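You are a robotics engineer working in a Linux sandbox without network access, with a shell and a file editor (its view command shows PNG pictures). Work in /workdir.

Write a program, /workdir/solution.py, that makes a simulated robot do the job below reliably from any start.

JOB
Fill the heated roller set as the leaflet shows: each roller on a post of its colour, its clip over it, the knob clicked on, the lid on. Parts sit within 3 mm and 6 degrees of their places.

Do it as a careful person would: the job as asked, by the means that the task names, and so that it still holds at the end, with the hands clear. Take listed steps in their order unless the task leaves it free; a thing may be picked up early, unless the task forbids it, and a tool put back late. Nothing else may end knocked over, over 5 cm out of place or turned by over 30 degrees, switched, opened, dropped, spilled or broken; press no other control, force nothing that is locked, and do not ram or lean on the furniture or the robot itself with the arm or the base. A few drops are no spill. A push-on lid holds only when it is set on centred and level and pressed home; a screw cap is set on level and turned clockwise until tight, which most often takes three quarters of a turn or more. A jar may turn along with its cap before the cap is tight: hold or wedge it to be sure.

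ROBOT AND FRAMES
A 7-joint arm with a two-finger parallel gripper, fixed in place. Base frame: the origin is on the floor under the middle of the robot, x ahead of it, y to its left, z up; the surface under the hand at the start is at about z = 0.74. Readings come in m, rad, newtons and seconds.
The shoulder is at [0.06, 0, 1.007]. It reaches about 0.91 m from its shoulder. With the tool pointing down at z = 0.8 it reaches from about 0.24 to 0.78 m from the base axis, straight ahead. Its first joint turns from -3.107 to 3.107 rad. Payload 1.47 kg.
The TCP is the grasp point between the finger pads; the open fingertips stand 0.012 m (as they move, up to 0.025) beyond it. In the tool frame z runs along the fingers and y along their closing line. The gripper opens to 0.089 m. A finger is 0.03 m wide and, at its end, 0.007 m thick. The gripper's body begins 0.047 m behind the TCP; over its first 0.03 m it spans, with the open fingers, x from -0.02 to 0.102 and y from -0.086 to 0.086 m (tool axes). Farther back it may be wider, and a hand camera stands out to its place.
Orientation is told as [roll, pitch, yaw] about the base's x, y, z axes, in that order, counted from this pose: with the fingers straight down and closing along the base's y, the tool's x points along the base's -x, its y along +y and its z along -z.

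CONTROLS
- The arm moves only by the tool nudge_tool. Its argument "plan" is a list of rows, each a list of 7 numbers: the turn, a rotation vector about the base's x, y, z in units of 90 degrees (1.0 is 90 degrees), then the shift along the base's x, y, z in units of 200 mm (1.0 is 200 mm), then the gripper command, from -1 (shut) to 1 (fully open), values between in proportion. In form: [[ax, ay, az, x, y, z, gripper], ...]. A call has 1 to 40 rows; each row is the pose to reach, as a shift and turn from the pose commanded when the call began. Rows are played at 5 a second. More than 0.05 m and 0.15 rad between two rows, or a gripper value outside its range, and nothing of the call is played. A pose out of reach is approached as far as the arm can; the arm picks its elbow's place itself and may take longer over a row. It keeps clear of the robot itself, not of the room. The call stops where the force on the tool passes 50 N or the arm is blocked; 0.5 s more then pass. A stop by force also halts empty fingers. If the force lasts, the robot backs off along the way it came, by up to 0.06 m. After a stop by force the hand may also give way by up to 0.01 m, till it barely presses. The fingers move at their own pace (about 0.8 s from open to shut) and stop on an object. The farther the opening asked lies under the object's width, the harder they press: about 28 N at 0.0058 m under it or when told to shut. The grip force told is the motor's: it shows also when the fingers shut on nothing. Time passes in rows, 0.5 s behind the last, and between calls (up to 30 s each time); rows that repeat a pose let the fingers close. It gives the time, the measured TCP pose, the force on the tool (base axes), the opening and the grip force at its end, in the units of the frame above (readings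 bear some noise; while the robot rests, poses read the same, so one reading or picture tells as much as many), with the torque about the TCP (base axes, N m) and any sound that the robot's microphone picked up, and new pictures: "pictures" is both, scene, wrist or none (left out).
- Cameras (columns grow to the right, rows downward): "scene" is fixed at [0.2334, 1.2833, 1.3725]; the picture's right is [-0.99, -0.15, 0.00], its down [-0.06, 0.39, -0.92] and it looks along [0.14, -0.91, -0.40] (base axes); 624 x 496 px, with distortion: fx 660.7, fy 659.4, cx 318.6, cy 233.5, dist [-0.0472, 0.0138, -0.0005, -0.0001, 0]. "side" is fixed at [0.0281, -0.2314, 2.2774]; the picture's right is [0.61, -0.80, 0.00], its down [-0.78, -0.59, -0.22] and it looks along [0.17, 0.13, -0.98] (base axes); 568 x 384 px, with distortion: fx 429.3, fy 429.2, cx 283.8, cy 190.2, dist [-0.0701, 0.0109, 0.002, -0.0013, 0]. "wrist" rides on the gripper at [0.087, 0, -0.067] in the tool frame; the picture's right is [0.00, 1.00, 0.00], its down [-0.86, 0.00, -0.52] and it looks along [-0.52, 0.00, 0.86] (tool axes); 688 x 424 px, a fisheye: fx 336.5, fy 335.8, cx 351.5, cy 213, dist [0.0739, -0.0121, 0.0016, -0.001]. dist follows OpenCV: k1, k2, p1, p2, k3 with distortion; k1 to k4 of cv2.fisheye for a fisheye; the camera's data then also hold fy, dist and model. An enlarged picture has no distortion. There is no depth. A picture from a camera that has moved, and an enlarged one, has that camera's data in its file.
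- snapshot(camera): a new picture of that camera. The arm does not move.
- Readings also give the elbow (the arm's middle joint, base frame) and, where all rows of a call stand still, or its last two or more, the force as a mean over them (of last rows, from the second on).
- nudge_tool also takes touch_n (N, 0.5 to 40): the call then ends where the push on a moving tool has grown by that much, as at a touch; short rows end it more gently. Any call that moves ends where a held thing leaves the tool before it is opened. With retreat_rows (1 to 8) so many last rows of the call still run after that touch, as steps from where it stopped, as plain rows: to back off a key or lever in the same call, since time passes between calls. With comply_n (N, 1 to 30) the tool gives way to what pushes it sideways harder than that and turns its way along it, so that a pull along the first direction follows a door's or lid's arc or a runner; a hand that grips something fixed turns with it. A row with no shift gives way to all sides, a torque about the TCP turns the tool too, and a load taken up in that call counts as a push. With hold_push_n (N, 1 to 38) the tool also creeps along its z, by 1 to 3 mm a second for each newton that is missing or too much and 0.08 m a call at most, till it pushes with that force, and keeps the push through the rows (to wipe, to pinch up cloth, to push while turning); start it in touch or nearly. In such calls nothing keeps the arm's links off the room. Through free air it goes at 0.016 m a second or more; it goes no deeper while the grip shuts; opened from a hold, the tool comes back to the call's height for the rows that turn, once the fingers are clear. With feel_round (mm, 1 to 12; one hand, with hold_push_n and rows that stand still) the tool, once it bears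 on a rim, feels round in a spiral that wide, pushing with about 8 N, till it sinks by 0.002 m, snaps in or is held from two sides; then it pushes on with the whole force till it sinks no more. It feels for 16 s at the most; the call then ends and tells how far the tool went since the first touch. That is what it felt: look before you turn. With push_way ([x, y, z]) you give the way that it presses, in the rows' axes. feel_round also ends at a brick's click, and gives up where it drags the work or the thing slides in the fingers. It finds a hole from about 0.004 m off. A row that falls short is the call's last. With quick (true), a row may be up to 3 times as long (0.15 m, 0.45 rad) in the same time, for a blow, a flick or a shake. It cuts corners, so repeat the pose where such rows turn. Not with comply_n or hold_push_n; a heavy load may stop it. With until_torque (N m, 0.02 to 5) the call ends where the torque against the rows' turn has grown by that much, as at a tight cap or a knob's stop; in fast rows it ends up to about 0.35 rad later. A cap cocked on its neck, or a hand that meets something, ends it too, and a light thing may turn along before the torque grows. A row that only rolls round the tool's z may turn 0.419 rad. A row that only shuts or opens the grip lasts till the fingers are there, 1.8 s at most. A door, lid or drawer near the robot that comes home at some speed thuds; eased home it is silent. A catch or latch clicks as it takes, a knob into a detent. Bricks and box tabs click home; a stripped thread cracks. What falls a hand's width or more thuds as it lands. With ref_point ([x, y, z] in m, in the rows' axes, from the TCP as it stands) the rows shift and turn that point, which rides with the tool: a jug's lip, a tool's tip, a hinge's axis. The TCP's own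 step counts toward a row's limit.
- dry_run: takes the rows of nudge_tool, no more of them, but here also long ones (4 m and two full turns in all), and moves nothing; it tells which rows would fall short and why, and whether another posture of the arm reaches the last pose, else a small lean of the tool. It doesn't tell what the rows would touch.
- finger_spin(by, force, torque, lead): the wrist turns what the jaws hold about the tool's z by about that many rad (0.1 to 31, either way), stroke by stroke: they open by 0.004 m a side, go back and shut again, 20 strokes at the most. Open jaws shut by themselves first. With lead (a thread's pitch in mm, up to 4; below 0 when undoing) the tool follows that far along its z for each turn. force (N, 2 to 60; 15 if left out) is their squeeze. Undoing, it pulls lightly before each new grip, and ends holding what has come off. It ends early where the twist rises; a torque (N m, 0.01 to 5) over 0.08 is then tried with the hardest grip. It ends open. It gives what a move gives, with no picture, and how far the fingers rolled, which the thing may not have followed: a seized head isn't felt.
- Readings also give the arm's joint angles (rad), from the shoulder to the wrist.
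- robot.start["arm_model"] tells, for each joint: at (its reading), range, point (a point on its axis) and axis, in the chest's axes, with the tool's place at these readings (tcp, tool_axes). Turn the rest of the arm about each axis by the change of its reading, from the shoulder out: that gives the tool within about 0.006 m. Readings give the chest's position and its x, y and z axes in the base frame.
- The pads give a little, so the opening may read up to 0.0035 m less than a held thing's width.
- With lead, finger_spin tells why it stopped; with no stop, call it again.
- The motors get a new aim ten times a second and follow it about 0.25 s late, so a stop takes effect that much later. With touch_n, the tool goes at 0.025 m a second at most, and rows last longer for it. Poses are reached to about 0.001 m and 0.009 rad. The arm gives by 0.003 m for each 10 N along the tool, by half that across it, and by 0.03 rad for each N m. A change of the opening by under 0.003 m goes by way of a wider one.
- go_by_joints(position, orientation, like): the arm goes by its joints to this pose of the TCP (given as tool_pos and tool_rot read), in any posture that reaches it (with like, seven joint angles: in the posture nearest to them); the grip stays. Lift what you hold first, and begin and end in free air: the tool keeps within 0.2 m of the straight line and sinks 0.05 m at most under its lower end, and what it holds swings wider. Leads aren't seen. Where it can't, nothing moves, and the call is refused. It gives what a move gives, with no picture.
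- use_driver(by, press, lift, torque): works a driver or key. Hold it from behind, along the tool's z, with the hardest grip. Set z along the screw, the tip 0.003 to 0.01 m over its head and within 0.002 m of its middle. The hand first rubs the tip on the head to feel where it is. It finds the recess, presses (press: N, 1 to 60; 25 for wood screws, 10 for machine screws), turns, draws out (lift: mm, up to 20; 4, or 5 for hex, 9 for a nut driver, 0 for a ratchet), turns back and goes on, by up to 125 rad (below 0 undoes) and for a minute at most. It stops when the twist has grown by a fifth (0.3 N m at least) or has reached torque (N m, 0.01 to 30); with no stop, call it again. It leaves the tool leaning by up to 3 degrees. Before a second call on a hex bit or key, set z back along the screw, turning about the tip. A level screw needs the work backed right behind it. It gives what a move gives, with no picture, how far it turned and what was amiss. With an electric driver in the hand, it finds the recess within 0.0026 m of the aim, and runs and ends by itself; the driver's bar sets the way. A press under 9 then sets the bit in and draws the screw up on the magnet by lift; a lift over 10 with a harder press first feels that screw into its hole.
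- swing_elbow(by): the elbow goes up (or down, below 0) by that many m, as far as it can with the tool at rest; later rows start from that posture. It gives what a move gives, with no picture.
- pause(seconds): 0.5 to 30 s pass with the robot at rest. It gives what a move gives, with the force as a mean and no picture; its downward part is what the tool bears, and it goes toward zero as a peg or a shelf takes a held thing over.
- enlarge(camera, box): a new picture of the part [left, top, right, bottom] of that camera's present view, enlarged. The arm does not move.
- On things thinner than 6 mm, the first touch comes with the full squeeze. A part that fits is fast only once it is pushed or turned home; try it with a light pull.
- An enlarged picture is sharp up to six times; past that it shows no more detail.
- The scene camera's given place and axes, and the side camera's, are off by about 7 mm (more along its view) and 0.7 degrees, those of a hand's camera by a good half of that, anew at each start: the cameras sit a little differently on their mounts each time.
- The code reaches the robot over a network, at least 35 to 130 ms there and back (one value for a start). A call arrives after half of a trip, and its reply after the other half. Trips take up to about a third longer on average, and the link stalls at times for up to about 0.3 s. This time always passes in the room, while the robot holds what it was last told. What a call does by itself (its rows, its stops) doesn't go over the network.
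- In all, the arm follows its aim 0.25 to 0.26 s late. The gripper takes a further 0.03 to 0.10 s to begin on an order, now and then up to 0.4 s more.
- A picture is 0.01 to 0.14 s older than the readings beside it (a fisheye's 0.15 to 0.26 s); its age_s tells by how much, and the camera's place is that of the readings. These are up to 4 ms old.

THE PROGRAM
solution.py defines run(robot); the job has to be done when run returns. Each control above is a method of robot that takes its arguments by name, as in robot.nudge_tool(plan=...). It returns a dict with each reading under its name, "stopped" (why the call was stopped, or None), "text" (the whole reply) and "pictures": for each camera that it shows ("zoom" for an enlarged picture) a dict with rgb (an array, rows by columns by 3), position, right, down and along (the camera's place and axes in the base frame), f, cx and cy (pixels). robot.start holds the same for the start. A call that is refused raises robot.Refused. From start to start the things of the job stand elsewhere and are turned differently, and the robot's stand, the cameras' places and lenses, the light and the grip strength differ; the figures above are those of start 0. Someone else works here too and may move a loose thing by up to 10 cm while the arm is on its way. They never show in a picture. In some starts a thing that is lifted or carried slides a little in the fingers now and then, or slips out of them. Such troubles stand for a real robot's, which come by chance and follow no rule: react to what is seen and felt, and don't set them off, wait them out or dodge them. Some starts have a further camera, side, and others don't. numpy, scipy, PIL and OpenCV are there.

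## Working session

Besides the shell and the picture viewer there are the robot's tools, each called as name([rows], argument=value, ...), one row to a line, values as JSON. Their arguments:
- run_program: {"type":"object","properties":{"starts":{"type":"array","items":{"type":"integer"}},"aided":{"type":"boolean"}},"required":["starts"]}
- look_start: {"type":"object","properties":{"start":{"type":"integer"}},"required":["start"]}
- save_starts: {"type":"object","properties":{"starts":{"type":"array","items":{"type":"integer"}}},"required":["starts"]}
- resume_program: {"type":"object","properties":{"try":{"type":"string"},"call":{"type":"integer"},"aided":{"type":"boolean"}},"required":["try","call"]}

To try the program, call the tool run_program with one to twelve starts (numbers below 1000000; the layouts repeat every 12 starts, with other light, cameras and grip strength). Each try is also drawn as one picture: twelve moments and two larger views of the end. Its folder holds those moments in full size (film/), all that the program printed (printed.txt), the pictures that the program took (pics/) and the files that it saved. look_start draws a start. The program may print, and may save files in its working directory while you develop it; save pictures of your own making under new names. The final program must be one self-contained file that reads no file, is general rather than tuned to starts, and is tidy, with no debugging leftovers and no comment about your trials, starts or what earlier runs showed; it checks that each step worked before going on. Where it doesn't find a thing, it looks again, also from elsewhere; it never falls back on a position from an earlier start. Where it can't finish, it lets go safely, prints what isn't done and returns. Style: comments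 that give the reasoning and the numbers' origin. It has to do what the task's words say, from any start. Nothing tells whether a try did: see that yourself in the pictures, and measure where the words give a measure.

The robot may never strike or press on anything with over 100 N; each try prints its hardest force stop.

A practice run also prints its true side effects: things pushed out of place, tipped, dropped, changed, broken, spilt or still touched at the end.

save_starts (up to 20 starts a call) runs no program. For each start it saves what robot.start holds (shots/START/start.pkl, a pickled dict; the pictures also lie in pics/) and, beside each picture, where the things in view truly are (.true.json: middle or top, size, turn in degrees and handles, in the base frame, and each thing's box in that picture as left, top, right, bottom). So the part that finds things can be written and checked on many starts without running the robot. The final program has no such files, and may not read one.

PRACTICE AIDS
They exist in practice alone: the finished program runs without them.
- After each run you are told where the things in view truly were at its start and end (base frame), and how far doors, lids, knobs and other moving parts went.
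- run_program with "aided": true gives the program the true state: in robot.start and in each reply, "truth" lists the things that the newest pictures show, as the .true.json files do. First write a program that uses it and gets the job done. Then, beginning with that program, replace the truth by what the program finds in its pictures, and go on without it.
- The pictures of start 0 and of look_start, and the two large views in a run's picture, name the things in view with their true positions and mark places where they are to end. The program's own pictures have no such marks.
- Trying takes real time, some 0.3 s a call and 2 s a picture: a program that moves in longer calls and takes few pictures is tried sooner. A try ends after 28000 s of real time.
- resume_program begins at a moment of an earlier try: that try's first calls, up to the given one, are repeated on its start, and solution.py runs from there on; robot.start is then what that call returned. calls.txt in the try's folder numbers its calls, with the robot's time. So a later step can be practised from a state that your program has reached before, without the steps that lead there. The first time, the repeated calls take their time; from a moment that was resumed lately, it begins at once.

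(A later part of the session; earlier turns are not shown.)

```bash
cd /workdir && cat src/c_view.py
```

```text
# ---------------------------------------------------------------- pictures

def sample(image, pixels):
    """Bilinear values of a one-channel image at (..., 2) pixels."""
    h, w = image.shape
    x, y = np.clip(pixels[..., 0], 0, w - 1.001), np.clip(pixels[..., 1], 0, h - 1.001)
    i, j = y.astype(int), x.astype(int)
    a, b = y - i, x - j
    return ((1 - a) * ((1 - b) * image[i, j] + b * image[i, j + 1])
            + a * ((1 - b) * image[i + 1, j] + b * image[i + 1, j + 1]))


def disc(radius):
    return cv2.getStructuringElement(cv2.MORPH_ELLIPSE, (2 * radius + 1, 2 * radius + 1))


def camera_pose(picture):
    u, _, vt = np.linalg.svd(np.column_stack([picture[k] for k in ("right", "down", "along")]))
    return Pose(u @ vt, picture["position"])


class Camera:
    """What is known of the hand's camera: its told mount, the error of that, and its colour cast."""

    def __init__(self, picture, tool):
        self.mount = tool.inverse() @ camera_pose(picture)
        self.error = Pose()
        self.gain = np.ones(3, np.float32)

    def balance(self, views, heater):
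        """Scales the colour channels till the heater's white panel is grey."""
        panel = heater.out(lattice([-0.08, -0.112, PANEL_Z], [0.08, -0.08, PANEL_Z], 0.004).reshape(-1, 3))
        colours = []
        for view in views:
            pixels = view.project(panel)
            columns, rows = pixels[view.shows(pixels)].astype(int).T
            colours.append(view.map("smooth")[rows, columns] / self.gain + 1)
            view.forget()
        colours = np.concatenate(colours)
        self.gain = np.median(colours[:, 1:2] / colours, axis=0).astype(np.float32)


class View:
    """One picture of the hand's camera, plain (fisheye) or enlarged (pinhole)."""

    def __init__(self, picture, camera, opening):
        self.rgb = np.ascontiguousarray(picture["rgb"])
        self.height, self.width = self.rgb.shape[:2]
        self.camera, self.opening = camera, opening
        self.given = camera_pose(picture)
        self.tool = self.given @ camera.mount.inverse()
        self.focal = np.array([picture["f"], picture.get("fy", picture["f"])])
        self.centre = np.array([picture["cx"], picture["cy"]]) - 0.5  # told from the first pixel's corner
        self.dist = np.array(picture["dist"], float) if picture.get("model") == "fisheye" else None
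        self._maps = {}

    @property
    def pose(self):
        return self.given @ self.camera.error

    def _bend(self, angle):
        a2, k = angle * angle, self.dist
        return angle * (1 + a2 * (k[0] + a2 * (k[1] + a2 * (k[2] + a2 * k[3]))))

    def project(self, points):
        local = self.pose.into(points)
        xy, z = local[..., :2], local[..., 2:]
        if self.dist is None:
            return xy / np.maximum(z, 1e-3) * self.focal + self.centre
        r = np.maximum(np.linalg.norm(xy, axis=-1, keepdims=True), 1e-9)
        return xy / r * self._bend(np.minimum(np.arctan2(r, z), 1.5)) * self.focal + self.centre

    def rays(self, pixels):
        xy = (np.asarray(pixels, float) - self.centre) / self.focal
        r = np.maximum(np.linalg.norm(xy, axis=-1, keepdims=True), 1e-9)
        angles = np.linspace(0, 1.5, 300)
        angle = np.arctan(r) if self.dist is None else np.interp(r, self._bend(angles), angles)
        return np.concatenate([xy / r * np.sin(angle), np.cos(angle)], -1) @ self.pose.R.T

    def pixel_size(self, point):
        return np.linalg.norm(point - self.pose.p) / self.focal[0]

    def largest_span(self, length):
        """How many pixels a length can take up on things that stand on the table."""
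        return length * self.focal[0] / max(self.pose.p[2] - TABLE - 0.1, 0.08)

    def shows(self, pixels, past_fingers=True):
        inside = ((pixels >= 3) & (pixels <= [self.width - 4, self.height - 4])).all(-1)
        return inside & (sample(self.map("clear"), pixels) > 0.99) if past_fingers else inside

    def map(self, name, colour=None):
        if (name, colour) not in self._maps:
            make = getattr(self, "_" + name)
            self._maps[name, colour] = make(colour) if colour else make()
        return self._maps[name, colour]

    def forget(self):
        self._maps = {}

    def covered_by(self, clouds):
        """1 inside the outline of any of these convex clouds of points."""
        cover = np.zeros((self.height, self.width), np.uint8)
        for cloud in clouds:
            cv2.fillConvexPoly(cover, cv2.convexHull(np.clip(self.project(cloud), -2e4, 2e4).astype(np.int32)), 1)
        return cover

    def _clear(self):
        """Zero where the fingers, or the fisheye's black corners, hide the room."""
        cube = lattice([-1, -1, -1], [1, 1, 1], 1).reshape(-1, 3)
        fingers = list(zip(*hand_boxes(self.opening)))[:FINGER_BOXES]
        clear = 1 - self.covered_by([self.tool.out(centre + cube * (half + 0.001)) for centre, half in fingers])
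        if self.dist is not None:
            rows, columns = np.ogrid[:self.height, :self.width]
            clear[np.hypot(columns - self.centre[0], rows - self.centre[1]) > 1.13 * self.focal[0]] = 0
        return clear

    def _smooth(self):
        return cv2.GaussianBlur(self.rgb.astype(np.float32), (0, 0), 0.8) * self.camera.gain

    def _grey(self):
        return self.map("smooth").mean(2)

    def _tint(self, colour):
        """High on things of this colour and linear in the light, so its steepest fall marks their
        outline. Table, wood, greys and shadows all lie on one line from yellow to blue; the weights
        measure the way across that line, teal to one side, pink and purple to the other."""
        if colour == "clear":  # the lid lays a bluish veil over what is behind it
            return np.log(self.map("smooth") + 12) @ np.array([-200, 0, 200], np.float32)
        if colour not in COLOURS:  # from close by, a bluish sheen tells the knob from its shadow
            return self.map("smooth") @ np.array([-1.6, 0, 1] if colour == "sheen" else [-1, 0, 0], np.float32)
        across = self.map("smooth") @ np.array([0.86, -1.37, 0.51], np.float32)
        return -across if colour == "teal" else across

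    def _mask(self, colour):
        """1 where this colour is, at about half the saturation of its palest part."""
        red, green, blue = np.moveaxis(self.map("smooth"), 2, 0)
        grey = self.map("grey")
        if colour not in COLOURS:
            plain = np.abs(self.map("tint", "pink")) < 0.13 * (grey + 12)
            if colour == "slate":
                return (plain & (red < 0.62 * np.percentile(red[::4, ::4], 80))).astype(np.uint8)
            # Knob and handle are darker than all round them. Unlike a shadow, their sheen is bluish.
            around = ndimage.grey_closing(red, int(self.largest_span(0.045)))
            return (plain & (red < around * np.where(blue > red, 0.74, 0.52))).astype(np.uint8)
        strong = self.map("tint", colour) > 0.13 * (grey + 12)
        if colour == "teal":
            return (strong & (blue > 0.8 * green)).astype(np.uint8)
        bluish = blue - green > 0.9 * (red - green)
        return (strong & (bluish if colour == "purple" else ~bluish & (blue > 0.93 * green))).astype(np.uint8)

    def _filled(self, colour):
        """The mask with bores and slots filled in."""
        mask = self.map("mask", colour).copy()
        contours, tree = cv2.findContours(mask, cv2.RETR_CCOMP, cv2.CHAIN_APPROX_SIMPLE)
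        largest = self.largest_span(0.02) ** 2
        holes = [c for c, t in zip(contours, tree[0] if contours else ()) if t[3] >= 0 and cv2.contourArea(c) < largest]
        return cv2.drawContours(mask, holes, -1, 1, -1)

    def _known(self, colour):
        """1 where a thing of this colour would show: not behind the fingers or other coloured parts."""
        others = sum(self.map("mask", c) for c in COLOURS if c != colour)
        others = cv2.dilate(cv2.morphologyEx(others, cv2.MORPH_OPEN, np.ones((3, 3))), np.ones((3, 3)))
        return self.map("clear") * (others == 0)


# ---------------------------------------------------------------- fitting shapes to pictures

def find_outline(thing, view, reach, others=()):
    """Looks across the thing's expected outline, up to `reach` (m) to each side, for its edge.
    Gives the outline points that found one, the normals of the planes of sight through those edges,
    and how many points were looked for."""
    eye = view.pose.p
    fine = view.pixel_size(thing.pose.p) < 0.0004
    colour = "sheen" if fine and thing.kind == "knob" else thing.colour
    outline = thing.shape.fine_outline if fine else thing.shape.outline
    points, normal, along = outline(thing.pose.into(eye))
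    points, normal, along = thing.pose.out(points), normal @ thing.pose.R.T, along @ thing.pose.R.T
    pixels = view.project(points)
    keep = view.shows(pixels)
    sight = unit(thing.pose.p - eye)
    for other in others:
        apart = other.pose.p - eye
        if np.linalg.norm(apart - sight * (apart @ sight)) > 0.05 + np.linalg.norm(thing.shape.half):
            continue
        if other.colour == thing.colour and np.linalg.norm(other.pose.p - thing.pose.p) < 0.01:
            continue  # the thing itself
        hides = (np.linalg.norm(points - eye, axis=1) > np.linalg.norm(apart) - 0.01) | (other.colour == thing.colour)
        for offset in (-0.0015, 0.0015):
            keep &= ~(hides & other.hits(eye, points + offset * normal - eye))
    points, normal, along, pixels = points[keep], normal[keep], along[keep], pixels[keep]
    if not len(points):
        return points, normal, 0
    tangent = unit(view.project(points + 1e-4 * along) - pixels)
    across = tangent[:, ::-1] * [1, -1]
    across *= np.sign(((view.project(points + 1e-4 * normal) - pixels) * across).sum(1))[:, None]

    span = max(reach / view.pixel_size(thing.pose.p), 2.0)
    step = max(0.5, span / 16)
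    offsets = np.arange(-np.ceil(span / step) - 6, np.ceil(span / step) + 7) * step
    lines = pixels[:, None] + offsets[:, None] * across[:, None]
    tint = sample(view.map("tint", colour), lines)
    fall = -ndimage.gaussian_filter1d(tint, 1.0, axis=1, order=1)
    if colour == "clear":
        leaves = np.ones_like(fall[:, 12:])
    elif colour in ("slate", "sheen"):  # a step out of the dark: the edge of a shadow beside it is lighter
        leaves = (tint[:, 12:] < 1.4 * tint[:, :-12]) * (255 / (12 - tint[:, 6:-6])) ** 1.5
    else:
        mask = sample(view.map("mask", colour), lines)
        leaves = np.maximum(mask[:, :-12], mask[:, 3:-9]) - np.minimum(mask[:, 12:], mask[:, 9:-3])
    merit = fall[:, 6:-6] * (0.15 + np.maximum(leaves, 0)) * np.exp(-0.7 * (offsets[6:-6] / span) ** 2)
    best, rows = merit.argmax(1), np.arange(len(points))
    around = best[:, None] + 6 + np.arange(-4, 5)
    peak = fall[rows, best + 6]
    weights = np.maximum(fall[rows[:, None], around] - 0.5 * peak[:, None], 0) + 1e-9
    edge = pixels + ((weights * offsets[around]).sum(1) / weights.sum(1))[:, None] * across
    found = (leaves[rows, best] > 0.5) & (peak > 0.7 * step)
    plane = unit(np.cross(view.rays(edge), along))
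    plane *= np.sign((plane * normal).sum(1))[:, None]
    return points[found], plane[found], len(points)


def edge_weights(errors, view, point, reach):
    """Edges are good to about half a pixel, the camera's place to 0.15 mm; far ones count less."""
    noise = np.hypot(0.5 * view.pixel_size(point), 0.00015)
    return 1 / (noise ** 2 * (1 + (errors / max(noise, reach / 5)) ** 2) ** 2)


FREE = np.array([0.01, 0.01, 0.01, 0.3, 0.3, 0.3])
LEVEL = np.array([0.01, 0.01, 0.01, 1e-6, 1e-6, 0.3])
ON_TABLE = np.array([0.003, 0.003, 1e-6, 1e-6, 1e-6, 0.03])


def refine(pose, pieces, views, reaches, slack=FREE, others=()):
    """Moves a pose till the outlines of its pieces (things in its frame) lie on the pictures' edges.
    `slack` is how far it may be expected to shift and turn along each of its own axes. Also gives
    the share of the outline that has an edge on it."""
    first, support = pose, 0.0
    for reach in reaches:
        found, sought = [], 0
        for view in views:
            for piece in pieces:
                points, planes, count = find_outline(piece.at(pose @ piece.pose), view, reach, others)
                found.append((view, pose.into(points), planes))
                sought += count
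        for _ in range(3):
            gone = first.inverse() @ pose
            A, b = np.diag(slack ** -2.0), -np.r_[gone.p, rotvec_of(gone.R)] / slack ** 2
            close = 0
            for view, local, planes in found:
                errors = ((pose.out(local) - view.pose.p) * planes).sum(1)
                normals = planes @ pose.R
                J = np.hstack([normals, np.cross(local, normals)])
                weighted = J.T * edge_weights(errors, view, pose.p, reach) / 8  # neighbours err alike
                A, b = A + weighted @ J, b - weighted @ errors
                close += (np.abs(errors) < 0.0006 + 0.7 * view.pixel_size(pose.p)).sum()
            pose = pose.nudged(np.linalg.solve(A, b))
        support = close / max(sought, 30)
    return pose, support


class Evidence:
    """Lines of sight round a place, each marked as showing a colour or not."""

    def __init__(self, views, colour, place, radius, explained=(), count=22, held=False):
        self.eyes, self.rays, self.marks = [], [], []
        ticks = np.linspace(-1, 1, count)
        disc = np.stack(np.meshgrid(ticks, ticks, 0), -1).reshape(-1, 3)
        disc = disc[np.linalg.norm(disc, axis=1) <= 1] * radius
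        for view in views:
            eye = view.pose.p
            points = place + disc @ axes_from(place - eye, [0.3, 0.8, 0.1]).T
            pixels, rays = view.project(points), unit(points - eye)
            known = view.shows(pixels)
            if not held:
                known &= sample(view.map("known", colour), pixels) > 0.5
            for thing in explained:
                if thing.colour == colour and np.linalg.norm(thing.pose.p - place) < 0.25:
                    known &= ~thing.hits(eye, rays)
                if thing.kind in ("body", "lid"):
                    nearer = points - np.array([0.02, 0.035, 0.05, 0.08, 0.12])[:, None, None] * rays
                    known &= (thing.whole()[-1].distance(nearer) > 0).all(0)
            if known.mean() > 0.2:
                self.eyes.append(eye)
                self.rays.append(rays[known].astype(np.float32))
                self.marks.append(sample(view.map("filled", colour), pixels[known]).astype(np.float32))

    def count(self, shape, R, p):
        """For each pose: how many marked and unmarked lines of sight the shape covers."""
        marked, covered = np.zeros(len(p)), np.zeros(len(p))
        for eye, rays, marks in zip(self.eyes, self.rays, self.marks):
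            hit = shape.hits(((eye - p)[:, None] @ R).astype(np.float32), rays @ R.astype(np.float32))
            marked += hit @ marks
            covered += hit.sum(1)
        return marked, covered - marked

    def climb(self, shape, R, p, spread, rng, rounds=6):
        """From many poses, breeds the one whose silhouette covers the marks best. `spread` is the
        first round's scatter: shift and turn about the base's axes, and spin about the shape's own."""
        for i in range(rounds + 1):
            marked, unmarked = self.count(shape, R, p)
            best = np.argsort(unmarked - marked)[:6]
            if i == rounds:
                return Pose(R[best[0]], p[best[0]])
            steps = rng.normal(size=(72, 7)) * spread * 0.72 ** i
            steps[:6] = 0
            parents = np.tile(best, 12)
            p = p[parents] + steps[:, :3]
            R = (Rotation.from_rotvec(steps[:, 3:6]).as_matrix() @ R[parents]
                 @ Rotation.from_rotvec(steps[:, 6:] * UP).as_matrix())


def upright(pose):
    return Pose(axes_from(UP, pose.R[:, 1]), pose.p)


def top_up(pose):
    """Rollers and clips are alike at both ends: call the higher one the top."""
    return pose if pose.R[2, 2] >= 0 else Pose(pose.R * [-1, 1, -1], pose.p)


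def coverage(thing, views, others):
    """How many lines of sight through the thing show its colour, and how many don't."""
    evidence = Evidence(views, thing.colour, thing.pose.p, np.linalg.norm(thing.shape.half), others)
    return np.ravel(evidence.count(thing.shape, thing.pose.R[None], thing.pose.p[None]))


def settle(thing, views, others, reaches=(0.004, 0.002, 0.0015)):
    """Refines a thing's pose and rates it from 0 to 1: its outline must lie on edges, and its
    inside must have its colour."""
    pieces = thing.at(Pose()).whole()
    pose, support = refine(thing.pose, pieces, views, (0.008,) * (thing.kind == "lid") + reaches, FREE, others)
    pose = top_up(pose)
    if thing.kind != "lid" and angle_between(pose.R[:, 2], UP) < 0.09:
        pose, support = refine(upright(pose), pieces, views, reaches[-1:], LEVEL, others)
    fitted = thing.found_at(pose)
    marked, unmarked = coverage(fitted, views, others)
    least = 0.6 * (thing.kind == "lid")  # over the dark deck, its handle hardly stands out
    fitted.match = support * max(marked / max(marked + unmarked, 20), least) ** 2
    return fitted


def recognise(views, colour, kinds, place, others, rng):
    """The best of all ways that one of these kinds of part could stand, lie or lean near a place."""
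    evidence = Evidence(views, colour, place, 0.03 if kinds == ("knob",) else 0.052, others)
    guesses = []
    for kind in kinds:
        shape = SHAPES[kind, colour]
        for tilt, wobble in [(0.0, 0.0)] if kind == "lid" else [(0.0, 0.0), (0.7, 0.25), (np.pi / 2, 0.06)]:
            angles = rng.uniform(-np.pi, np.pi, (160, 3))
            angles[:, 1] = tilt
            R = Rotation.from_euler("ZYZ", angles).as_matrix()
            p = place + rng.normal(size=(160, 3)) * 0.006
            spread = np.array([0.004, 0.004, 0.004, wobble, wobble, 0.2, 0.5 * (kind == "clip")])
            pose = evidence.climb(shape, R, p, spread, rng)
            (marked,), (unmarked,) = evidence.count(shape, pose.R[None], pose.p[None])
            guesses.append((marked - unmarked, Thing(kind, colour, shape, pose)))
    top = max(gain for gain, _ in guesses)
    return max((settle(thing, views, others) for gain, thing in guesses if gain >= top - 0.25 * abs(top)),
               key=lambda thing: thing.match)


def best_views(views, place, count=5):
    """The views that show a place, nearest first."""
    showing = [v for v in views if v.shows(v.project(place + 0.012 * CORNERS)).mean() > 0.7]
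    return sorted(showing, key=lambda v: np.linalg.norm(v.pose.p - place))[:count]


def occupied(views, colours, grid, known):
    """For each colour, the grid points where nearly all the views that could tell show it. A view
    can't tell behind a known thing of that colour, nor, for low points, behind the heater."""
    votes, voters = np.zeros((2, len(colours), len(grid)), np.uint8)
    for view in views:
        pixels = np.concatenate([np.round(view.project(part)).astype(np.int32) for part in np.array_split(grid, 40)])
        inside = np.flatnonzero(view.shows(pixels, past_fingers=False))
        columns, rows = pixels[inside].T
        screened = view.covered_by([t.cloud() for t in known if t.kind == "body"])[rows, columns]
        screened &= grid[inside, 2] < TABLE + 0.04
        for i, colour in enumerate(colours):
            taken = cv2.dilate(view.covered_by([t.cloud() for t in known if t.colour == colour]), disc(2))
            solid = cv2.erode(cv2.dilate(view.map("filled", colour), disc(4)), disc(3))[rows, columns]
            tells = (view.map("known", colour) > taken)[rows, columns] & (solid >= screened)
            voters[i, inside] += tells
            votes[i, inside] += tells * solid
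    return {c: grid[(votes[i] >= 2) & (votes[i] >= 0.74 * voters[i])] for i, c in enumerate(colours)}


def explain(views, colour, kinds, points, known, rng):
    """Accounts for a cloud of occupied points by parts, the bulkiest lump first."""
    found = []
    for thing in known:
        points = points[thing.distance(points) > 0.008]
    for _ in range(16):
        if not len(points):
            break
        bulk = cKDTree(points).query_ball_point(points, 0.02, return_length=True)
        if bulk.max() < 8:
            break
        apart = np.linalg.norm(points - points[bulk.argmax()], axis=1)
        place = points[apart < 0.035].mean(0)
        thing = recognise(best_views(views, place), colour, kinds, place, known + found, rng)
        keep = apart > 0.02
        if thing.match > 0.3 and all(other.distance(thing.cloud()).min() > -0.008 for other in known + found):
            found.append(thing)
            keep = (apart > 0.01) & (thing.distance(points) > 0.008)
        points = points[keep]
    return found


GRIP_SLACK = np.array([0.006, 0.001, 0.006, 0.004, 0.1, 0.1])  # the pads fix y, and the turn about x


def locate_in_hand(held, view, others, rng):
    """Where a held thing (tool frame) really is. It may have slid along the pads, swivelled between
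    them or rolled."""
    def fit(guess):
        slack = GRIP_SLACK * dict(knob=0.2, lid=[1, 1, 1, 1, 1, 0.2]).get(held.kind, 1)  # little of the knob shows
        reaches = (0.01,) * (held.kind == "lid") + (0.004, 0.002, 0.001, 0.001)
        pose, support = refine(view.tool, guess.whole(), [view], reaches, slack, others)
        fitted = held.found_at(view.tool.inverse() @ pose @ guess.pose)
        fitted.match = support
        return fitted

    def slipped(x, z, swivel, roll):
        return Pose().nudged([x, 0, z, 0, swivel, 0]) @ held.pose.nudged([0, 0, 0, 0, 0, roll])

    close = fit(held)
    if close.match > 0.8:
        return close
    if held.kind == "knob":
        slips = [(0, z, 0, 0) for z in (-0.007, -0.0035, 0.0035, 0.007)]
    elif held.kind == "lid":
        slips = [(x, 0, swivel, 0) for x in (-0.012, 0, 0.012) for swivel in (-0.3, -0.15, 0, 0.15, 0.3)]
    else:
        evidence = Evidence([view], held.colour, view.tool.out(held.pose.p), 0.06, others, count=36, held=True)
        spread, slips = np.array([0.008, 0.008, 0.3, 0.3 * (held.kind == "clip")]), np.zeros((1, 4))
        for scale in (1.0, 0.5, 0.25, 0.12):
            slips = slips[rng.integers(len(slips), size=300)] + rng.normal(size=(300, 4)) * spread * scale
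            poses = [view.tool @ slipped(*slip) for slip in slips]
            marked, unmarked = evidence.count(held.shape, np.array([p.R for p in poses]), np.array([p.p for p in poses]))
            slips = slips[np.argsort(unmarked - marked)[:6]]
    far = max((fit(held.at(slipped(*slip))) for slip in slips), key=lambda thing: thing.match)
    return far if far.match > close.match + 0.1 else close


def circle_centre(points):
    """The centre of the circle in the x-y plane that most of these points lie on."""
    weights = np.ones(len(points))
    for _ in range(8):
        terms = np.column_stack([2 * points[:, :2], np.ones(len(points))]) * weights[:, None]
        centre = np.linalg.lstsq(terms, (points ** 2).sum(1) * weights, rcond=None)[0] * [1, 1, 0]
        radii = np.linalg.norm(points - centre, axis=1)
        weights = 1 / (1 + ((radii - np.median(radii)) / 0.0003) ** 2)
    return centre


def locate_on_roller(clip, view):
    """Where a clip on its roller really is, or None if there is none. Seen from straight above, the
    outline of the two is round about the roller's bore in the gap, and steps out at the clip's tips."""
    rim, step = clip.pose.nudged([*clip.shape.half * UP, 0, 0, 0]), 0.0001
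    angles = np.radians(np.arange(-180, 180, 0.5))
    rays, radii = heading(angles - np.pi / 2), np.arange(0.003, clip.shape.radius + 0.005, step)

    def borders(centre):
        """Along each ray from a centre, where the colour begins and where it ends."""
        points = rim.out(centre + radii[:, None] * rays[:, None])
        coloured = sample(view.map("mask", clip.colour), view.project(points)) > 0.5
        coloured = cv2.medianBlur(coloured.astype(np.uint8), 9)
        return radii[coloured.argmax(1)], radii[::-1][coloured[:, ::-1].argmax(1)]

    bore = circle_centre(borders(np.zeros(3))[0][:, None] * rays)
    reach = borders(bore)[1]
    beyond_roller = np.percentile(reach, 12) + 0.0006
    wall = reach > beyond_roller
    if wall.mean() < 0.5 or abs(np.median(reach[wall]) - clip.shape.radius) > 0.0018:
        return None
    rise = ndimage.correlate1d(1.0 * wall, np.sign(np.arange(-70, 71)), mode="wrap")
    tips = bore + beyond_roller * rays[[rise.argmax(), rise.argmin()]]
    back = ndimage.minimum_filter1d(wall, 35, mode="wrap")
    centre = circle_centre(bore + reach[back, None] * rays[back])
    front = unit(tips - centre).sum(0)
    print("   ring", round(wall.mean(), 2), np.round(bore[:2] * 1e3, 1), np.round(centre[:2] * 1e3, 1), round(np.degrees(np.arctan2(front[0], -front[1])), 1), round(np.degrees(angle_between(*tips - centre))))  #D
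    return clip.at(clip.pose.nudged([*centre, 0, 0, np.arctan2(front[0], -front[1])]))
```

```bash
cd /workdir && cat src/d_world.py
```

```text
# ---------------------------------------------------------------- the heater

def spot_heater(view, centre, span, height, yaws):
    """Searches one view, redrawn as from above, for the heater's pattern: three rows of colour on a
    dark deck with a light rim. Gives the best pose and its score, 1 at most."""
    cell = 0.003
    ground = lattice([*(centre[:2] - span - 0.15), height], [*(centre[:2] + span + 0.15), height], cell)[:, :, 0]
    pixels = view.project(ground)
    seen = view.shows(pixels)
    maps = {c: (sample(view.map("filled" if c in COLOURS else "mask", c), pixels) * seen).astype(np.float32)
            for c in COLOURS + ("slate",)}
    maps["deck"] = np.minimum(sum(maps.values()), 1)
    maps["rim"] = (seen - maps["deck"]).astype(np.float32)
    patch = lattice([-0.15, -0.15, 0], [0.15, 0.15, 0], cell)[:, :, 0]
    best = (-1.0, None)
    for yaw in yaws:
        local = patch @ turn(yaw * UP)
        from_deck = DECK.distance(local * [1, 1, 0] + DECK.pose.p * UP)
        shapes = {c: np.any([d.distance(local) < 0.001 for d in DISCS if d.colour == c], 0) for c in COLOURS}
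        shapes["deck"] = from_deck < 0
        shapes["rim"] = (from_deck > 0.003) & (BODY.distance(local * [1, 1, 0] + BODY.pose.p * UP) < 0)
        score = 1.0
        for name, shape in shapes.items():
            share = cv2.matchTemplate(maps[name], (shape / shape.sum()).astype(np.float32), cv2.TM_CCORR)
            score = score * np.maximum(share, 0) ** (1 / 3 if name in COLOURS else 1)
        i, j = np.unravel_index(score.argmax(), score.shape)
        if score[i, j] > best[0]:
            best = (float(score[i, j]), Pose(turn(yaw * UP), ground[i + len(patch) // 2, j + len(patch) // 2]))
    return best[::-1]


def placed(pose, things):
    return [thing.at(pose @ thing.pose) for thing in things]


def calibrate(camera, heater, views):
    """The camera sits some millimetres off its told place. Seen from all sides, the heater's discs
    agree on one place only with the right correction: solve for both together."""
    own = []
    for view in views:
        pose, score = spot_heater(view, heater.p, 0.03, heater.p[2], yaw_of(heater) + np.arange(-2, 3) * 0.035)
        if score > 0.15:
            pose, support = refine(pose, DISCS, [view], (0.005, 0.003, 0.0015), LEVEL, placed(pose, POSTS))
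            if support > 0.6:
                own.append((view, pose))
    if len(own) < 3:
        return heater, np.inf
    slack = np.r_[LEVEL * [1, 1, 0.2, 1, 1, 1], [0.008] * 3, [0.012] * 3]
    for _ in range(2):
        found = []
        for view, pose in own:
            for disc in placed(pose, DISCS):
                points, planes, _ = find_outline(disc, view, 0.0012, placed(pose, POSTS))
                found.append((view, pose.into(points), planes @ view.pose.R))
        for reach in (0.2, 0.05, 0.005, 0.001, 0.001):
            A, b, left = np.diag(slack ** -2.0), np.zeros(12), []
            for view, local, planes in found:
                seen_from = view.pose.inverse() @ heater
                points, normals = seen_from.out(local), planes @ seen_from.R
                errors = (points * planes).sum(1)
                J = np.hstack([normals, np.cross(local, normals), -planes, -np.cross(points, planes)])
                weighted = J.T * edge_weights(errors, view, heater.p, reach)
                A, b = A + weighted @ J, b - weighted @ errors
                left.append(errors)
            step = np.linalg.solve(A, b)
            heater, camera.error = heater.nudged(step[:6]), camera.error.nudged(step[6:])
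        own = [(view, heater) for view, _ in own]
    return heater, float(np.median(np.abs(np.concatenate(left))))


# ---------------------------------------------------------------- the rest of the table

def find_leaflet(views, rng):
    """The leaflet leans on an easel. Its print, matched between views, gives points on its front.
    Gives a list with a block in its place, or an empty one."""
    finder, features = cv2.SIFT_create(1500), []
    for view in views:
        grey = cv2.normalize(cv2.cvtColor(view.rgb, cv2.COLOR_RGB2GRAY), None, 0, 255, cv2.NORM_MINMAX)
        keys, descriptors = finder.detectAndCompute(grey, view.map("clear"))
        if len(keys) > 2:
            features.append((view.pose.p, view.rays([key.pt for key in keys]), descriptors))
    points = [np.empty((0, 3))]
    for i, (eye_a, rays_a, descriptors_a) in enumerate(features):
        for eye_b, rays_b, descriptors_b in features[i + 1:i + 3]:
            in_plane = np.abs(unit(np.cross(rays_a, eye_b - eye_a)) @ rays_b.T) < 0.004
            likeness = unit(descriptors_a) @ unit(descriptors_b).T
            a = np.flatnonzero((likeness * in_plane).max(1) > np.maximum(likeness.max(1) - 0.01, 0.85))
            u, v = rays_a[a], rays_b[(likeness * in_plane)[a].argmax(1)]
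            normal = np.cross(u, v)
            depth = (np.cross(eye_b - eye_a, v) * normal).sum(1) / ((normal ** 2).sum(1) + 1e-9)
            points.append(eye_a + depth[:, None] * u)
    points = np.concatenate(points)
    points = points[(np.abs(points[:, 2] - TABLE - 0.2) < 0.185) & (np.linalg.norm(points[:, :2], axis=1) < 1.3)]
    best = np.zeros(len(points), bool)
    for _ in range(1500 if len(points) > 30 else 0):
        a, b, c = points[rng.choice(len(points), 3, replace=False)]
        normal = unit(np.cross(b - a, c - a))
        on_plane = np.abs((points - a) @ normal) < 0.004
        if 0.1 < abs(normal[2]) < 0.85 and on_plane.sum() > best.sum():
            best = on_plane
    points = points[best]
    if len(points) < 30:
        return []
    points = points[cKDTree(points).query(points, 8)[0][:, -1] < 0.06]
    normal = np.linalg.svd(points - points.mean(0), full_matrices=False)[2][2]
    front = Pose(axes_from(normal * np.sign(normal[2]), UP), points.mean(0))
    across = front.into(points)[:, 0]
    foot = (TABLE - front.p[2]) / front.R[2, 1]
    middle = [(across.min() + across.max()) / 2, foot + LEAFLET.half[1], -LEAFLET.half[2]]
    return [Thing("leaflet", "white", LEAFLET, front @ Pose(p=middle))]


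def find_boards(views):
    """The height of the ground in each cell of the map: the table, or a board where it looks like
    wood. Red less blue is about 0.06 of the brightness on the table and 0.34 on wood."""
    ground = lattice([*MAP_LOW + 0.0015, TABLE + BOARD], [*MAP_HIGH - 0.001, TABLE + BOARD], 4 * CELL)[:, :, 0]
    votes = np.zeros(ground.shape[:2])
    for view in views:
        pixels, smooth = view.project(ground), view.map("smooth")
        warmth = (smooth[..., 0] - smooth[..., 2]) / (view.map("grey") + 12)
        bare = sum(view.map("mask", colour) for colour in COLOURS + ("dark",)) == 0
        votes += view.shows(pixels) * sample(np.sign(warmth - 0.21) * bare, pixels)
    wood = cv2.morphologyEx((votes > 0).astype(np.uint8), cv2.MORPH_OPEN, disc(3))
    wood = cv2.morphologyEx(wood, cv2.MORPH_CLOSE, disc(8))
    return np.float32(TABLE + BOARD * np.kron(wood, np.ones((4, 4), np.uint8)))


class Table:
    """What is known of the table: the heater with its filled seats, the loose parts, the rest."""

    def __init__(self, heater, views, rng):
        self.rng = rng
        self.leaflet, self.ground = find_leaflet(views, rng), find_boards(views)
        self.loose, self.filled = [], []
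        self.move_heater(heater)
        self.take_stock(views)
        self.level_places = self._level_places()

    def _level_places(self):
        """Points 0.035 clear of a board's edge. They lie among the things that stand on the table,
        and so on the table."""
        outline = np.concatenate([t.cloud() for t in self.loose + self.assembly[:1]])[:, :2].astype(np.float32)
        hull = cv2.convexHull(outline)
        places = lattice([*outline.min(0), 0], [*outline.max(0), 0], 0.015).reshape(-1, 3)
        places = places[[cv2.pointPolygonTest(hull, p[:2].tolist(), True) > 0.04 for p in places]]
        around = np.array([self.ground[cells(places + 0.035 * heading(a))] for a in np.arange(12) * np.pi / 6])
        places[:, 2] = around[0]
        return places[np.ptp(around, axis=0) < 0.001]

    def move_heater(self, pose):
        self.heater, self.assembly = pose, placed(pose, [BODY, DECK, SHAFT] + POSTS + self.filled)

    def mark(self, seat, filled):
        self.filled = [s for s in SEATS if (filled if s is seat else s in self.filled)]
        self.move_heater(self.heater)

    def seated(self, seat):
        """The part as it would sit on this seat."""
        return seat.at(self.heater @ seat.pose)

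    def things(self):
        return self.leaflet + self.assembly + self.loose

    def others(self, thing=None):
        """All that may hide a thing, or be taken for it."""
        return [t for t in self.assembly + self.loose + placed(self.heater, DISCS) if t is not thing and t.kind != "deck"]

    def free_seats(self, part):
        """The seats for such a part that are empty and, for a clip, have their roller."""
        rollers = [tuple(seat.pose.p[:2]) for seat in self.filled]
        return [seat for seat in SEATS if seat.like(part) and seat not in self.filled
                and (seat.kind != "clip" or tuple(seat.pose.p[:2]) in rollers)]

    def missing(self, part):
        """How many such parts are unaccounted for."""
        return sum(map(part.like, SEATS)) - sum(map(part.like, self.filled + self.loose))

    def lid_is_off(self):
        return any(t.kind == "lid" and np.linalg.norm((t.pose.p - self.heater.p)[:2]) > 0.14 for t in self.loose)

    def strike_off(self, views, centre, radius):
        """Forgets the loose parts that these views show to have left their places."""
        for thing in [t for t in self.loose if np.linalg.norm((t.pose.p - centre)[:2]) < radius]:
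            marked, unmarked = coverage(thing, best_views(views, thing.pose.p, 3), self.others(thing))
            if marked + unmarked > 60 and marked < unmarked:
                print("   gone", thing, np.round(thing.pose.p, 3), marked, unmarked)  #D
                self.loose.remove(thing)

    def _free_space(self, centre, radius):
        """Layer by layer, the points round a place where a loose part could be."""
        low, high = np.maximum(centre[:2] - radius, MAP_LOW), np.minimum(centre[:2] + radius, MAP_HIGH)
        floor = lattice([*low, 0], [*high, 0], 0.006).reshape(-1, 3)
        floor = floor[(np.linalg.norm((floor - centre)[:, :2], axis=1) < radius) & (np.linalg.norm(floor, axis=1) > 0.2)]
        for height in np.arange(0.008, 0.141, 0.006):
            layer = floor + (TABLE + height) * UP
            layer = layer[self.assembly[0].distance(layer) > 0.003]
            for leaflet in self.leaflet:
                local = leaflet.pose.into(layer)
                layer = layer[(local[:, 2] > 0.014) | (np.abs(local[:, 0]) > LEAFLET.half[0])]
            yield layer.astype(np.float32)

    def take_stock(self, views, centre=np.zeros(3), radius=1.05):
        """Looks in these views, round a point, for all the parts that are unaccounted for."""
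        self.strike_off(views, centre, radius - 0.05)
        grid, body = np.concatenate(list(self._free_space(centre, radius))), self.assembly[0]
        wanted = {(seat.kind, seat.colour) for seat in SEATS if self.missing(seat) > 0}
        clouds = occupied(views, sorted({colour for _, colour in wanted}), grid, self.others())
        searches = [(colour, ("roller", "clip"), clouds[colour]) for colour in COLOURS if colour in clouds]
        if ("lid", "dark") in wanted:
            searches.append(("dark", ("lid",), clouds["dark"][np.abs(clouds["dark"][:, 2] - TABLE - 0.095) < 0.018]))
        if ("knob", "dark") in wanted:
            low_down = (clouds["dark"][:, 2] < TABLE + 0.035) | (body.distance(clouds["dark"]) < 0.03)
            searches.append(("dark", ("knob",), clouds["dark"][low_down]))
        for colour, kinds, points in searches:
            for thing in sorted(explain(views, colour, kinds, points, self.others(), self.rng), key=lambda t: -t.match):
                print("   saw", thing, np.round(thing.pose.p, 4), round(np.degrees(thing.tilt())), round(thing.match, 2), self.missing(thing))  #D
                if self.missing(thing) > 0 and thing.match > 0.5 * (colour == "dark"):  # shadows rate up to 0.4
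                    self.loose.append(thing)

    def fit_heater(self, views, held=None):
        """The heater's pose by its deck and its bare discs, or None if it isn't near where it was."""
        covered = [tuple(seat.pose.p[:2]) for seat in self.filled]
        pieces = [DECK] + [mark for mark in DISCS if tuple(mark.pose.p[:2]) not in covered]
        others = [t for t in self.others() if t.kind not in ("body", "disc")] + placed(views[0].tool, [held] * bool(held))
        pose, support = refine(self.heater, pieces, views, (0.005, 0.003, 0.0015, 0.001), ON_TABLE, others)
        print("   heater", np.round(self.heater.into(pose.p)[:2] * 1e3, 2), round(wrap(yaw_of(pose) - yaw_of(self.heater)) * 1e3, 1), round(support, 2))  #D
        return pose if support > 0.6 else None
```

```bash
cd /workdir && cat src/e_plan.py src/f_arm.py
```

```text
# ---------------------------------------------------------------- room for the hand

CELL = 0.001
MAP_LOW, MAP_HIGH = np.array([-0.4, -1.06]), np.array([1.12, 1.06])  # all that the arm can reach
MARGINS = (0.0015, 0.003, 0.006, 0.012)
CRAMPED = (np.inf, 2.0, 0.8, 0.1, 0.0)  # the cost of a pose, by how many of the margins it keeps
CRUISE = TABLE + 0.145  # the lowest point of hand and load on the way: 0.035 over rollers on their posts


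def cells(points):
    last = np.round((MAP_HIGH - MAP_LOW) / CELL) - 1
    return tuple(np.clip(np.rint((points[:, :2] - MAP_LOW) / CELL), 0, last).astype(int).T)


def relief_of(thing):
    """A thing's top as seen from above, once for each margin, and its window in the map."""
    if thing.relief is None:
        pieces = thing.whole()
        cloud = np.concatenate([piece.cloud() for piece in pieces])
        (i0, i1), (j0, j1) = cells(np.array([cloud.min(0) - 0.015, cloud.max(0) + 0.015]))
        top = cloud[:, 2].max()
        points = lattice([*MAP_LOW + CELL * np.array([i0, j0]), top], [*MAP_LOW + CELL * np.array([i1, j1]), top], CELL)
        heights = np.zeros(points.shape[:2], np.float32)
        points, falling = points.reshape(-1, 3), np.arange(heights.size)
        while len(falling):
            gap = np.min([piece.distance(points[falling]) for piece in pieces], 0)
            heights.flat[falling[gap < 0.0003]] = points[falling[gap < 0.0003], 2]
            points[falling, 2] -= np.maximum(gap, 0.001)
            falling = falling[(gap >= 0.0003) & (points[falling, 2] > cloud[:, 2].min())]
        layers = [cv2.dilate(heights, disc(int(margin / CELL + 0.01))) + margin for margin in MARGINS]
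        thing.relief = np.s_[i0:i1 + 1, j0:j1 + 1], np.stack(layers, -1)
    return thing.relief


class Relief:
    """The heights of all that is on the table. What is above them can also be reached from above."""

    def __init__(self, ground, things):
        self.heights = np.repeat(ground[..., None] + np.float32(MARGINS[0]), len(MARGINS), -1)
        for thing in things:
            window, layers = relief_of(thing)
            np.maximum(self.heights[window], layers, out=self.heights[window])

    def room(self, points):
        """How many of the margins these points keep."""
        return int((self.heights[cells(points)] < points[:, 2:]).all(0).sum())


@functools.lru_cache(None)
def hand_cloud(millimetres):
    """Points on the hand (tool frame) at this opening: close together on the fingers, and with
    3 mm to spare farther up, where its shape is known less well."""
    clouds = []
    for i, (centre, half) in enumerate(zip(*hand_boxes(millimetres / 1000))):
        spare, spacing = (0.0, 0.005 if i % 5 < 2 else 0.009) if i < FINGER_BOXES else (0.003, 0.013)
        cloud = Block(2 * (half + spare), spacing=spacing).cloud
        clouds.append(centre + np.unique(cloud, axis=0))
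    return np.concatenate(clouds)


def bulk(opening, held=None):
    """Points on the hand and on what it holds (tool frame)."""
    return np.concatenate([hand_cloud(round(opening * 1000))] + [p.cloud() for p in (held.whole() if held else ())])


def aloft(pose, points):
    """This pose, raised till none of the points (tool frame) is under the cruising height."""
    return pose.shifted(UP * max(CRUISE - pose.out(points)[:, 2].min(), 0))


BOWL = 0.068 * np.concatenate([np.sin(a) * heading(np.linspace(0, 6.28, int(2 + 18 * np.sin(a)))) - np.cos(a) * UP
                               for a in np.linspace(0, np.pi / 2, 5)])  # the links are about 0.1 thick


def underside(model, joints):
    """Points under the wrist and the forearm, which come low when the hand is tilted."""
    points = model.forward(joints)[1]
    centres = points[5] + np.array([0, 0.2, 0.4, 0.6])[:, None] * (points[3] - points[5])
    return (centres[:, None] + BOWL).reshape(-1, 3)


# ---------------------------------------------------------------- choosing grasps

# tool: its pose in the thing's frame. seat: None at a spot on the table. posture: the joint angles above it.
Grasp = collections.namedtuple("Grasp", "cost tool width opening posture", defaults=[None] * 4)
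Landing = collections.namedtuple("Landing", "cost pose seat posture", defaults=[None] * 3)
END_OVER_END = np.diag([-1.0, 1.0, -1.0])  # leaves a clip's gap where it is
STEEPEST = np.radians(77)  # the most that the hand is tilted
LET_GO = 0.005  # how much wider than a part the fingers open between its neighbours on the heater
REGRASP = 3.0  # the cost of setting a part down to take it anew


def awkwardness(R):
    """Tilting costs, and more so with the camera underneath, where it sees little."""
    return np.arccos(np.clip(-R[2, 2], -1, 1)) ** 2 + max(-R[2, 0], 0)


def side_grasps(thing):
    """For each turn of the hand with the pads on the thing's sides: its cost, the width, and the
    tool's poses (thing's frame) at several depths, with their own costs."""
    length, up = thing.shape.length, thing.pose.R[2]
    spins = np.arange(4) * np.pi / 2 if thing.kind == "lid" else np.arange(24) * np.pi / 12
    if thing.kind != "lid" and thing.tilt() > 0.1:
        spins = np.r_[spins, np.arctan2(up[1], up[0]) + np.array([0, np.pi])]  # closing line level
    axis = np.arange(-length / 2, length / 2, 0.001)[:, None] * UP
    for lean in np.radians(np.arange(-165, 181, 15)):
        depths = []
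        for along in (0.3, 0.17, 0.04, -0.04, -0.17, -0.3):
            for past in (0.012, 0.007, 0.003, -0.001):
                tip = Pose(tool_axes(0, lean), along * length * UP).nudged([0, 0, past, 0, 0, 0])
                x, _, z = tip.into(axis).T
                contact = 0.001 * ((np.abs(x) < 0.0135) & (np.abs(z + 0.02) < 0.0175)).sum()
                end = np.sign(along)
                to_spare = (end * tip.out([[0.016, 0, 0], [-0.016, 0, 0]])[:, 2]).min() + length / 2
                if contact >= 0.007 and end * np.cos(lean) > -0.01 and to_spare > 0.0035:
                    depths.append((max(1 - contact / 0.021, 0) + 0.1 * (0.3 - abs(along)), tip))
        depths.sort(key=lambda depth: depth[0])
        for spin in spins if depths else ():
            askew = np.arccos(abs(dict(clip=np.sin(spin), lid=np.cos(spin)).get(thing.kind, 1)))
            if thing.kind == "clip" and askew > 1.06:  # a pad would slip into the gap
                continue
            width = 2 * thing.shape.half[0 if askew > 1.5 else 1]
            yield 1.5 * askew, width, Pose(turn(spin * UP)), depths


def end_grasps(thing):
    """The same with the pads on the two ends of a lying part, to get it out of a tight place."""
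    if thing.tilt() < 1.2:
        return
    for end in (UP, -UP):
        R = axes_from([-1, 0, 0], end)
        depths = [(50 * (0.009 - past + abs(aside)), Pose(R, R @ [aside, 0, past]))
                  for aside in (0, 0.008, -0.008) for past in (0.009, 0.003)]
        for lean in np.radians(np.arange(-45, 46, 15)):
            yield 2.0, thing.shape.length, Pose(turn((np.arctan2(*thing.pose.R[2, 1::-1]) + lean) * UP)), depths


class Planner:
    """Chooses how to take a part and where to bring it, for the table as it is now."""

    def __init__(self, arm, table, without=None):
        self.model, self.joints, self.table = arm.model, arm.joints, table
        self.relief = Relief(table.ground, [thing for thing in table.things() if thing is not without])

    def spots(self):
        """Places on the table to set a part down on, the roomiest first."""
        free = (self.relief.heights[::4, ::4, 0] < TABLE + BOARD + 0.004).astype(np.uint8)
        space = 4 * CELL * cv2.distanceTransform(free, cv2.DIST_L2, 5)
        places = self.table.level_places
        i, j = cells(places)
        away = np.linalg.norm((places - self.model.shoulder)[:, :2], axis=1)
        merit = np.minimum(space[i // 4, j // 4], 0.14) - 0.3 * np.abs(away - 0.48)
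        spots = []
        for n in np.argsort(-merit):
            if 0.28 < away[n] < 0.67 and all(np.linalg.norm(places[n] - spot) > 0.07 for spot in spots):
                spots.append(places[n])
            if len(spots) == 6:
                break
        return spots

    def rate(self, pose, opening, held, joints):
        """What a tool pose costs for want of room and in travel from these joint angles, and its posture."""
        hand = bulk(opening)
        cost = CRAMPED[self.relief.room(pose.out(hand))]
        low = self.model.solve(pose) if cost < np.inf else None
        high = None if low is None else self.model.solve(aloft(pose, bulk(opening, held)), low)
        if high is None or self.relief.room(underside(self.model, low)) < 3:
            return np.inf, None
        return cost + 0.04 * np.abs(high - joints).max() + 0.5 * max(abs(high[6]) - 2.5, 0), high

    def cheapest(self, landings, held, opening, joints, limit):
        best, tool = Landing(limit), held.pose.inverse()
        rated = [(landing.cost + awkwardness(landing.pose.R @ tool.R), landing) for landing in landings
                 if -(landing.pose.R @ tool.R)[2, 2] > np.cos(STEEPEST)]
        for cost, landing in sorted(rated, key=lambda pair: pair[0]):
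            if cost >= best.cost:
                break
            if landing.seat is None:
                footprint = held.at(landing.pose.shifted(0.012 * UP)).whole()[-1].cloud()
                if self.relief.room(footprint) < len(MARGINS):
                    continue
            more, posture = self.rate(landing.pose @ tool, opening, held, joints)
            if cost + more < best.cost:
                best = landing._replace(cost=cost + more, posture=posture)
        return best if best.pose else None

    def on_heater(self, held):
        """The poses in which a held part is on one of its free seats."""
        closing = held.pose.R[1]
        if abs(closing[2]) > 0.5 or held.kind == "clip" and abs(closing[0]) < np.cos(0.56):
            return []
        yaws = dict(clip=[0.0], lid=[0.0, np.pi]).get(held.kind, np.arange(16) * np.pi / 8)
        if held.kind in ("roller", "knob"):
            yaws = yaws - np.arctan2(closing[1], closing[0])
        ends = [np.eye(3)] if held.colour == "dark" else [np.eye(3), END_OVER_END]
        return [Landing(0.1 * (seat.pose.p[0] != 0), self.table.heater @ seat.pose @ Pose(end @ turn(yaw * UP)), seat)
                for seat in self.table.free_seats(held) for yaw in yaws for end in ends]

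    def on_table(self, held):
        """The poses in which it rests at a free spot: on end if the hand can tilt so far, else lying."""
        rests = [(REGRASP, np.eye(3))] + [(REGRASP, END_OVER_END)] * (held.colour != "dark")
        if held.kind == "clip":  # it lies still only with its gap upward
            rests.append((2.4 * REGRASP, axes_from([0, -1, 0], UP).T))
        if held.kind != "lid":
            rests.append((2.6 * REGRASP, axes_from(-held.pose.R[2] * [1, 1, 0] + [1e-6, 0, 0], UP).T))
        for cost, R in rests:
            height = -held.at(Pose(R)).whole()[-1].cloud()[:, 2].min()
            for n, spot in enumerate(self.spots):
                for yaw in np.arange(12) * np.pi / 6:
                    yield Landing(cost + 0.1 * n, Pose(turn(yaw * UP) @ R, spot + height * UP))

    def landing(self, held, width, joints=None, limit=np.inf, seats=True):
        """Where to bring a part that is held so (tool frame): a seat, or a spot for a new grasp."""
        joints = self.joints if joints is None else joints
        best = self.cheapest(self.on_heater(held), held, width + LET_GO, joints, limit) if seats else None
        limit = best.cost if best else limit
        if limit > REGRASP:
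            best = self.cheapest(self.on_table(held), held, min(width + 0.016, OPEN), joints, limit) or best
        return best

    def grasp(self, thing, shunned=(), seats=True):
        """The grasp that costs least together with its landing, or None. `shunned` are turns of the
        hand that have failed on this part."""
        options = []
        for cost, width, spin, depths in itertools.chain(side_grasps(thing), end_grasps(thing)):
            R = thing.pose.R @ spin.R @ depths[0][1].R
            if -R[2, 2] > np.cos(STEEPEST) and abs(R[2, 1]) < 0.45:
                cost += awkwardness(R) + sum(1.5 * (np.linalg.norm(R - old) < 0.6) for old in shunned)
                options.append((cost, width, spin, depths))
        best, weighed = Grasp(np.inf), 0
        for cost, width, spin, depths in sorted(options, key=lambda option: option[0]):
            if cost >= best.cost or best.tool and weighed > 60:
                break
            fits = []
            for (shallow, tip), gap in itertools.product(depths, (0.016, 0.008)):
                if not fits or shallow + CRAMPED[3] < min(fits)[0]:
                    tool, opening = (spin @ tip).nudged([0, 0, -fingertip(width), 0, 0, 0]), min(width + gap, OPEN)
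                    reaching = bulk(opening) + (fingertip(width) - fingertip(opening)) * UP
                    room = self.relief.room((thing.pose @ tool).out(reaching))
                    fits += [(shallow + CRAMPED[room], len(fits), shallow, tool, opening)] * (room > 0)
            if not fits or cost + min(fits)[0] >= best.cost:
                continue
            _, _, shallow, tool, opening = min(fits)
            held = thing.at(tool.inverse())
            more, posture = self.rate(thing.pose @ tool, opening, held, self.joints)
            cost += shallow + more
            if cost < best.cost:
                weighed += 1
                landing = self.landing(held, width, posture, best.cost - cost, seats)
                if landing:
                    best = Grasp(cost + landing.cost, tool, width, opening, posture)
        return best if best.tool else None

    def route(self, goal, points):
        """Postures to pass on the way to `goal`, so that these points (tool frame) stay clear: none,
        one that keeps the way from sagging, or ones with the hand drawn in and up."""
        start = self.joints
        middle = (start + goal) / 2
        level = self.model.solve(aloft(self.model.forward(middle)[0], points), middle)
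        drawn_in = [np.r_[joints[0], -0.3, 0, 1.85, 0, 1.6, joints[6]] for joints in (start, goal)]
        for vias in ([], [middle if level is None else level], [(sum(drawn_in) / 2 + middle) / 2], drawn_in[:1], drawn_in[1:]):
            stops = [start, *vias, goal]
            postures = [a + (b - a) * s for a, b in zip(stops, stops[1:]) for s in np.linspace(0.06, 0.94, 14)]
            clouds = (self.model.forward(joints)[0].out(points) for joints in postures)
            if all(cloud[:, 2].min() > CRUISE - 0.018 and self.relief.room(cloud) == len(MARGINS) for cloud in clouds):
                return vias
        return drawn_in


# ---------------------------------------------------------------- the arm

GAZE_LEAN = 0.43  # a line of sight this far off the fingers' direction passes well clear of them
GAZE = np.array([-np.sin(GAZE_LEAN), 0, np.cos(GAZE_LEAN)])


class Dropped(Exception):
    """The held part has left the fingers."""


class Arm:
    """Moves the hand and takes its pictures."""

    def __init__(self, robot):
        self.robot, self.reply = robot, robot.start
        self.model = Kinematics(robot.start)
        self.aim, self.opening = self.tool, OPEN
        self.held = None  # what is in the hand, in the tool's frame
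        self.sounds, self.at_rest = "", True
        self.lens = robot.start["pictures"]["wrist"]
        self.camera = Camera(self.lens, self.tool)

    @property
    def tool(self):
        return Pose(Rotation.from_euler("xyz", self.reply["tool_rot"]).as_matrix() @ TOOL_ZERO, self.reply["tool_pos"])

    @property
    def joints(self):
        return np.array(self.reply["joint angles"])

    @property
    def width(self):
        return self.reply["grip_width"]

    @property
    def clicked(self):
        """The knob snaps as it takes hold, and pops if it comes off again."""
        return self.sounds.rfind("snap") > self.sounds.rfind("pop")

    def _take_in(self, reply, aim):
        """Notes a move's outcome. Without an aim, or after a stop, the next move counts from where the tool is."""
        self.reply, self.at_rest = reply, False
        self.aim = self.tool if aim is None or reply["stopped"] else aim
        self.sounds += str(reply.get("heard") or "")
        if self.held and (self.width < 0.006 or "left the tool" in str(reply["stopped"])):
            raise Dropped

    def move(self, *poses, opening=None, speed=0.2, hold=0, **guards):
        """Goes through the poses in straight lines. False if something stopped it."""
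        self.opening = self.opening if opening is None else float(np.clip(opening, 0, OPEN))
        path = [self.aim]
        for pose in poses:
            start = path[-1]
            shift, twist = pose.p - start.p, rotvec_of(pose.R @ start.R.T)
            count = int(max(np.linalg.norm(shift) / (0.2 * speed), np.linalg.norm(twist) / 0.14)) + 1
            path += [Pose(turn(twist * s) @ start.R, start.p + shift * s) for s in np.arange(1, count + 1) / count]
        path = (path[1:] or path) + path[-1:] * hold
        for first in range(0, len(path), 40):
            stretch = path[first:first + 40]
            plan = [np.r_[rotvec_of(pose.R @ self.aim.R.T) / (np.pi / 2), (pose.p - self.aim.p) / 0.2,
                          2 * self.opening / OPEN - 1].tolist() for pose in stretch]
            reply = self.robot.nudge_tool(plan=plan, **guards)
            arrived = not reply["stopped"] and "out of reach" not in reply["text"]
            self._take_in(reply, stretch[-1] if arrived and "hold_push_n" not in guards else None)
            if not arrived:
                return False
        return True

    def swing(self, pose, goal):
        """Turns all joints evenly to `goal`, the posture for this pose, in hops that are nearly straight."""
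        start = self.joints
        hops = int(np.abs((goal - start) / [1.0, 1.2, 2.0, 1.5, 1.5, 1.5, 3.2]).max()) + 1
        for hop in range(hops):
            postures = [start + (goal - start) * (hop + s) / hops for s in np.linspace(0.125, 1, 8)]
            poses = [self.model.forward(joints)[0] for joints in postures]
            if hop == hops - 1:
                poses[-1] = pose
            if not self._go_by_joints(poses[-1], postures[-1]):
                if not self.move(*poses) or np.abs(self.joints - postures[-1]).max() > 0.15:
                    self._go_by_joints(poses[-1], postures[-1])
        self.rest()
        return near(self.tool, pose, 0.01, 0.05)

    def _go_by_joints(self, pose, joints):
        try:
            reply = self.robot.go_by_joints(
                position=pose.p.tolist(), like=joints.tolist(),
                orientation=Rotation.from_matrix(pose.R @ TOOL_ZERO).as_euler("xyz").tolist())
        except self.robot.Refused:
            return False
        self._take_in(reply, pose)
        return True

    def rest(self):
        """The arm lags by 0.25 s and then creeps in, and a picture is up to 0.26 s old."""
        if not self.at_rest:
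            self._take_in(self.robot.pause(seconds=0.8), self.aim)
            self.at_rest = True

    def overview(self):
        self.rest()
        return View(self.robot.snapshot(camera="wrist")["pictures"]["wrist"], self.camera, self.width)

    def close_up(self, points):
        """An enlarged picture of a square that takes in these points, as far as they are in view."""
        self.rest()
        plain = View(self.lens, self.camera, self.width)
        plain.given = self.tool @ self.camera.mount
        size = np.array([plain.width, plain.height])
        pixels = np.clip(plain.project(points), 0, size)
        half = int(np.clip(np.ptp(pixels, axis=0).max() / 2, 60, plain.height // 2))
        middle = np.clip((pixels.min(0) + pixels.max(0)) / 2, half, size - half).astype(int)
        reply = self.robot.enlarge(camera="wrist", box=np.r_[middle - half, middle + half].tolist())
        return View(reply["pictures"]["zoom"], self.camera, self.width)

    def viewpoint(self, point, distance, yaw, lean):
        """The tool's pose from which the camera sees a point at this distance."""
        R = tool_axes(yaw, lean)
        return Pose(R, point - R @ (self.camera.mount.p + distance * GAZE))
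```

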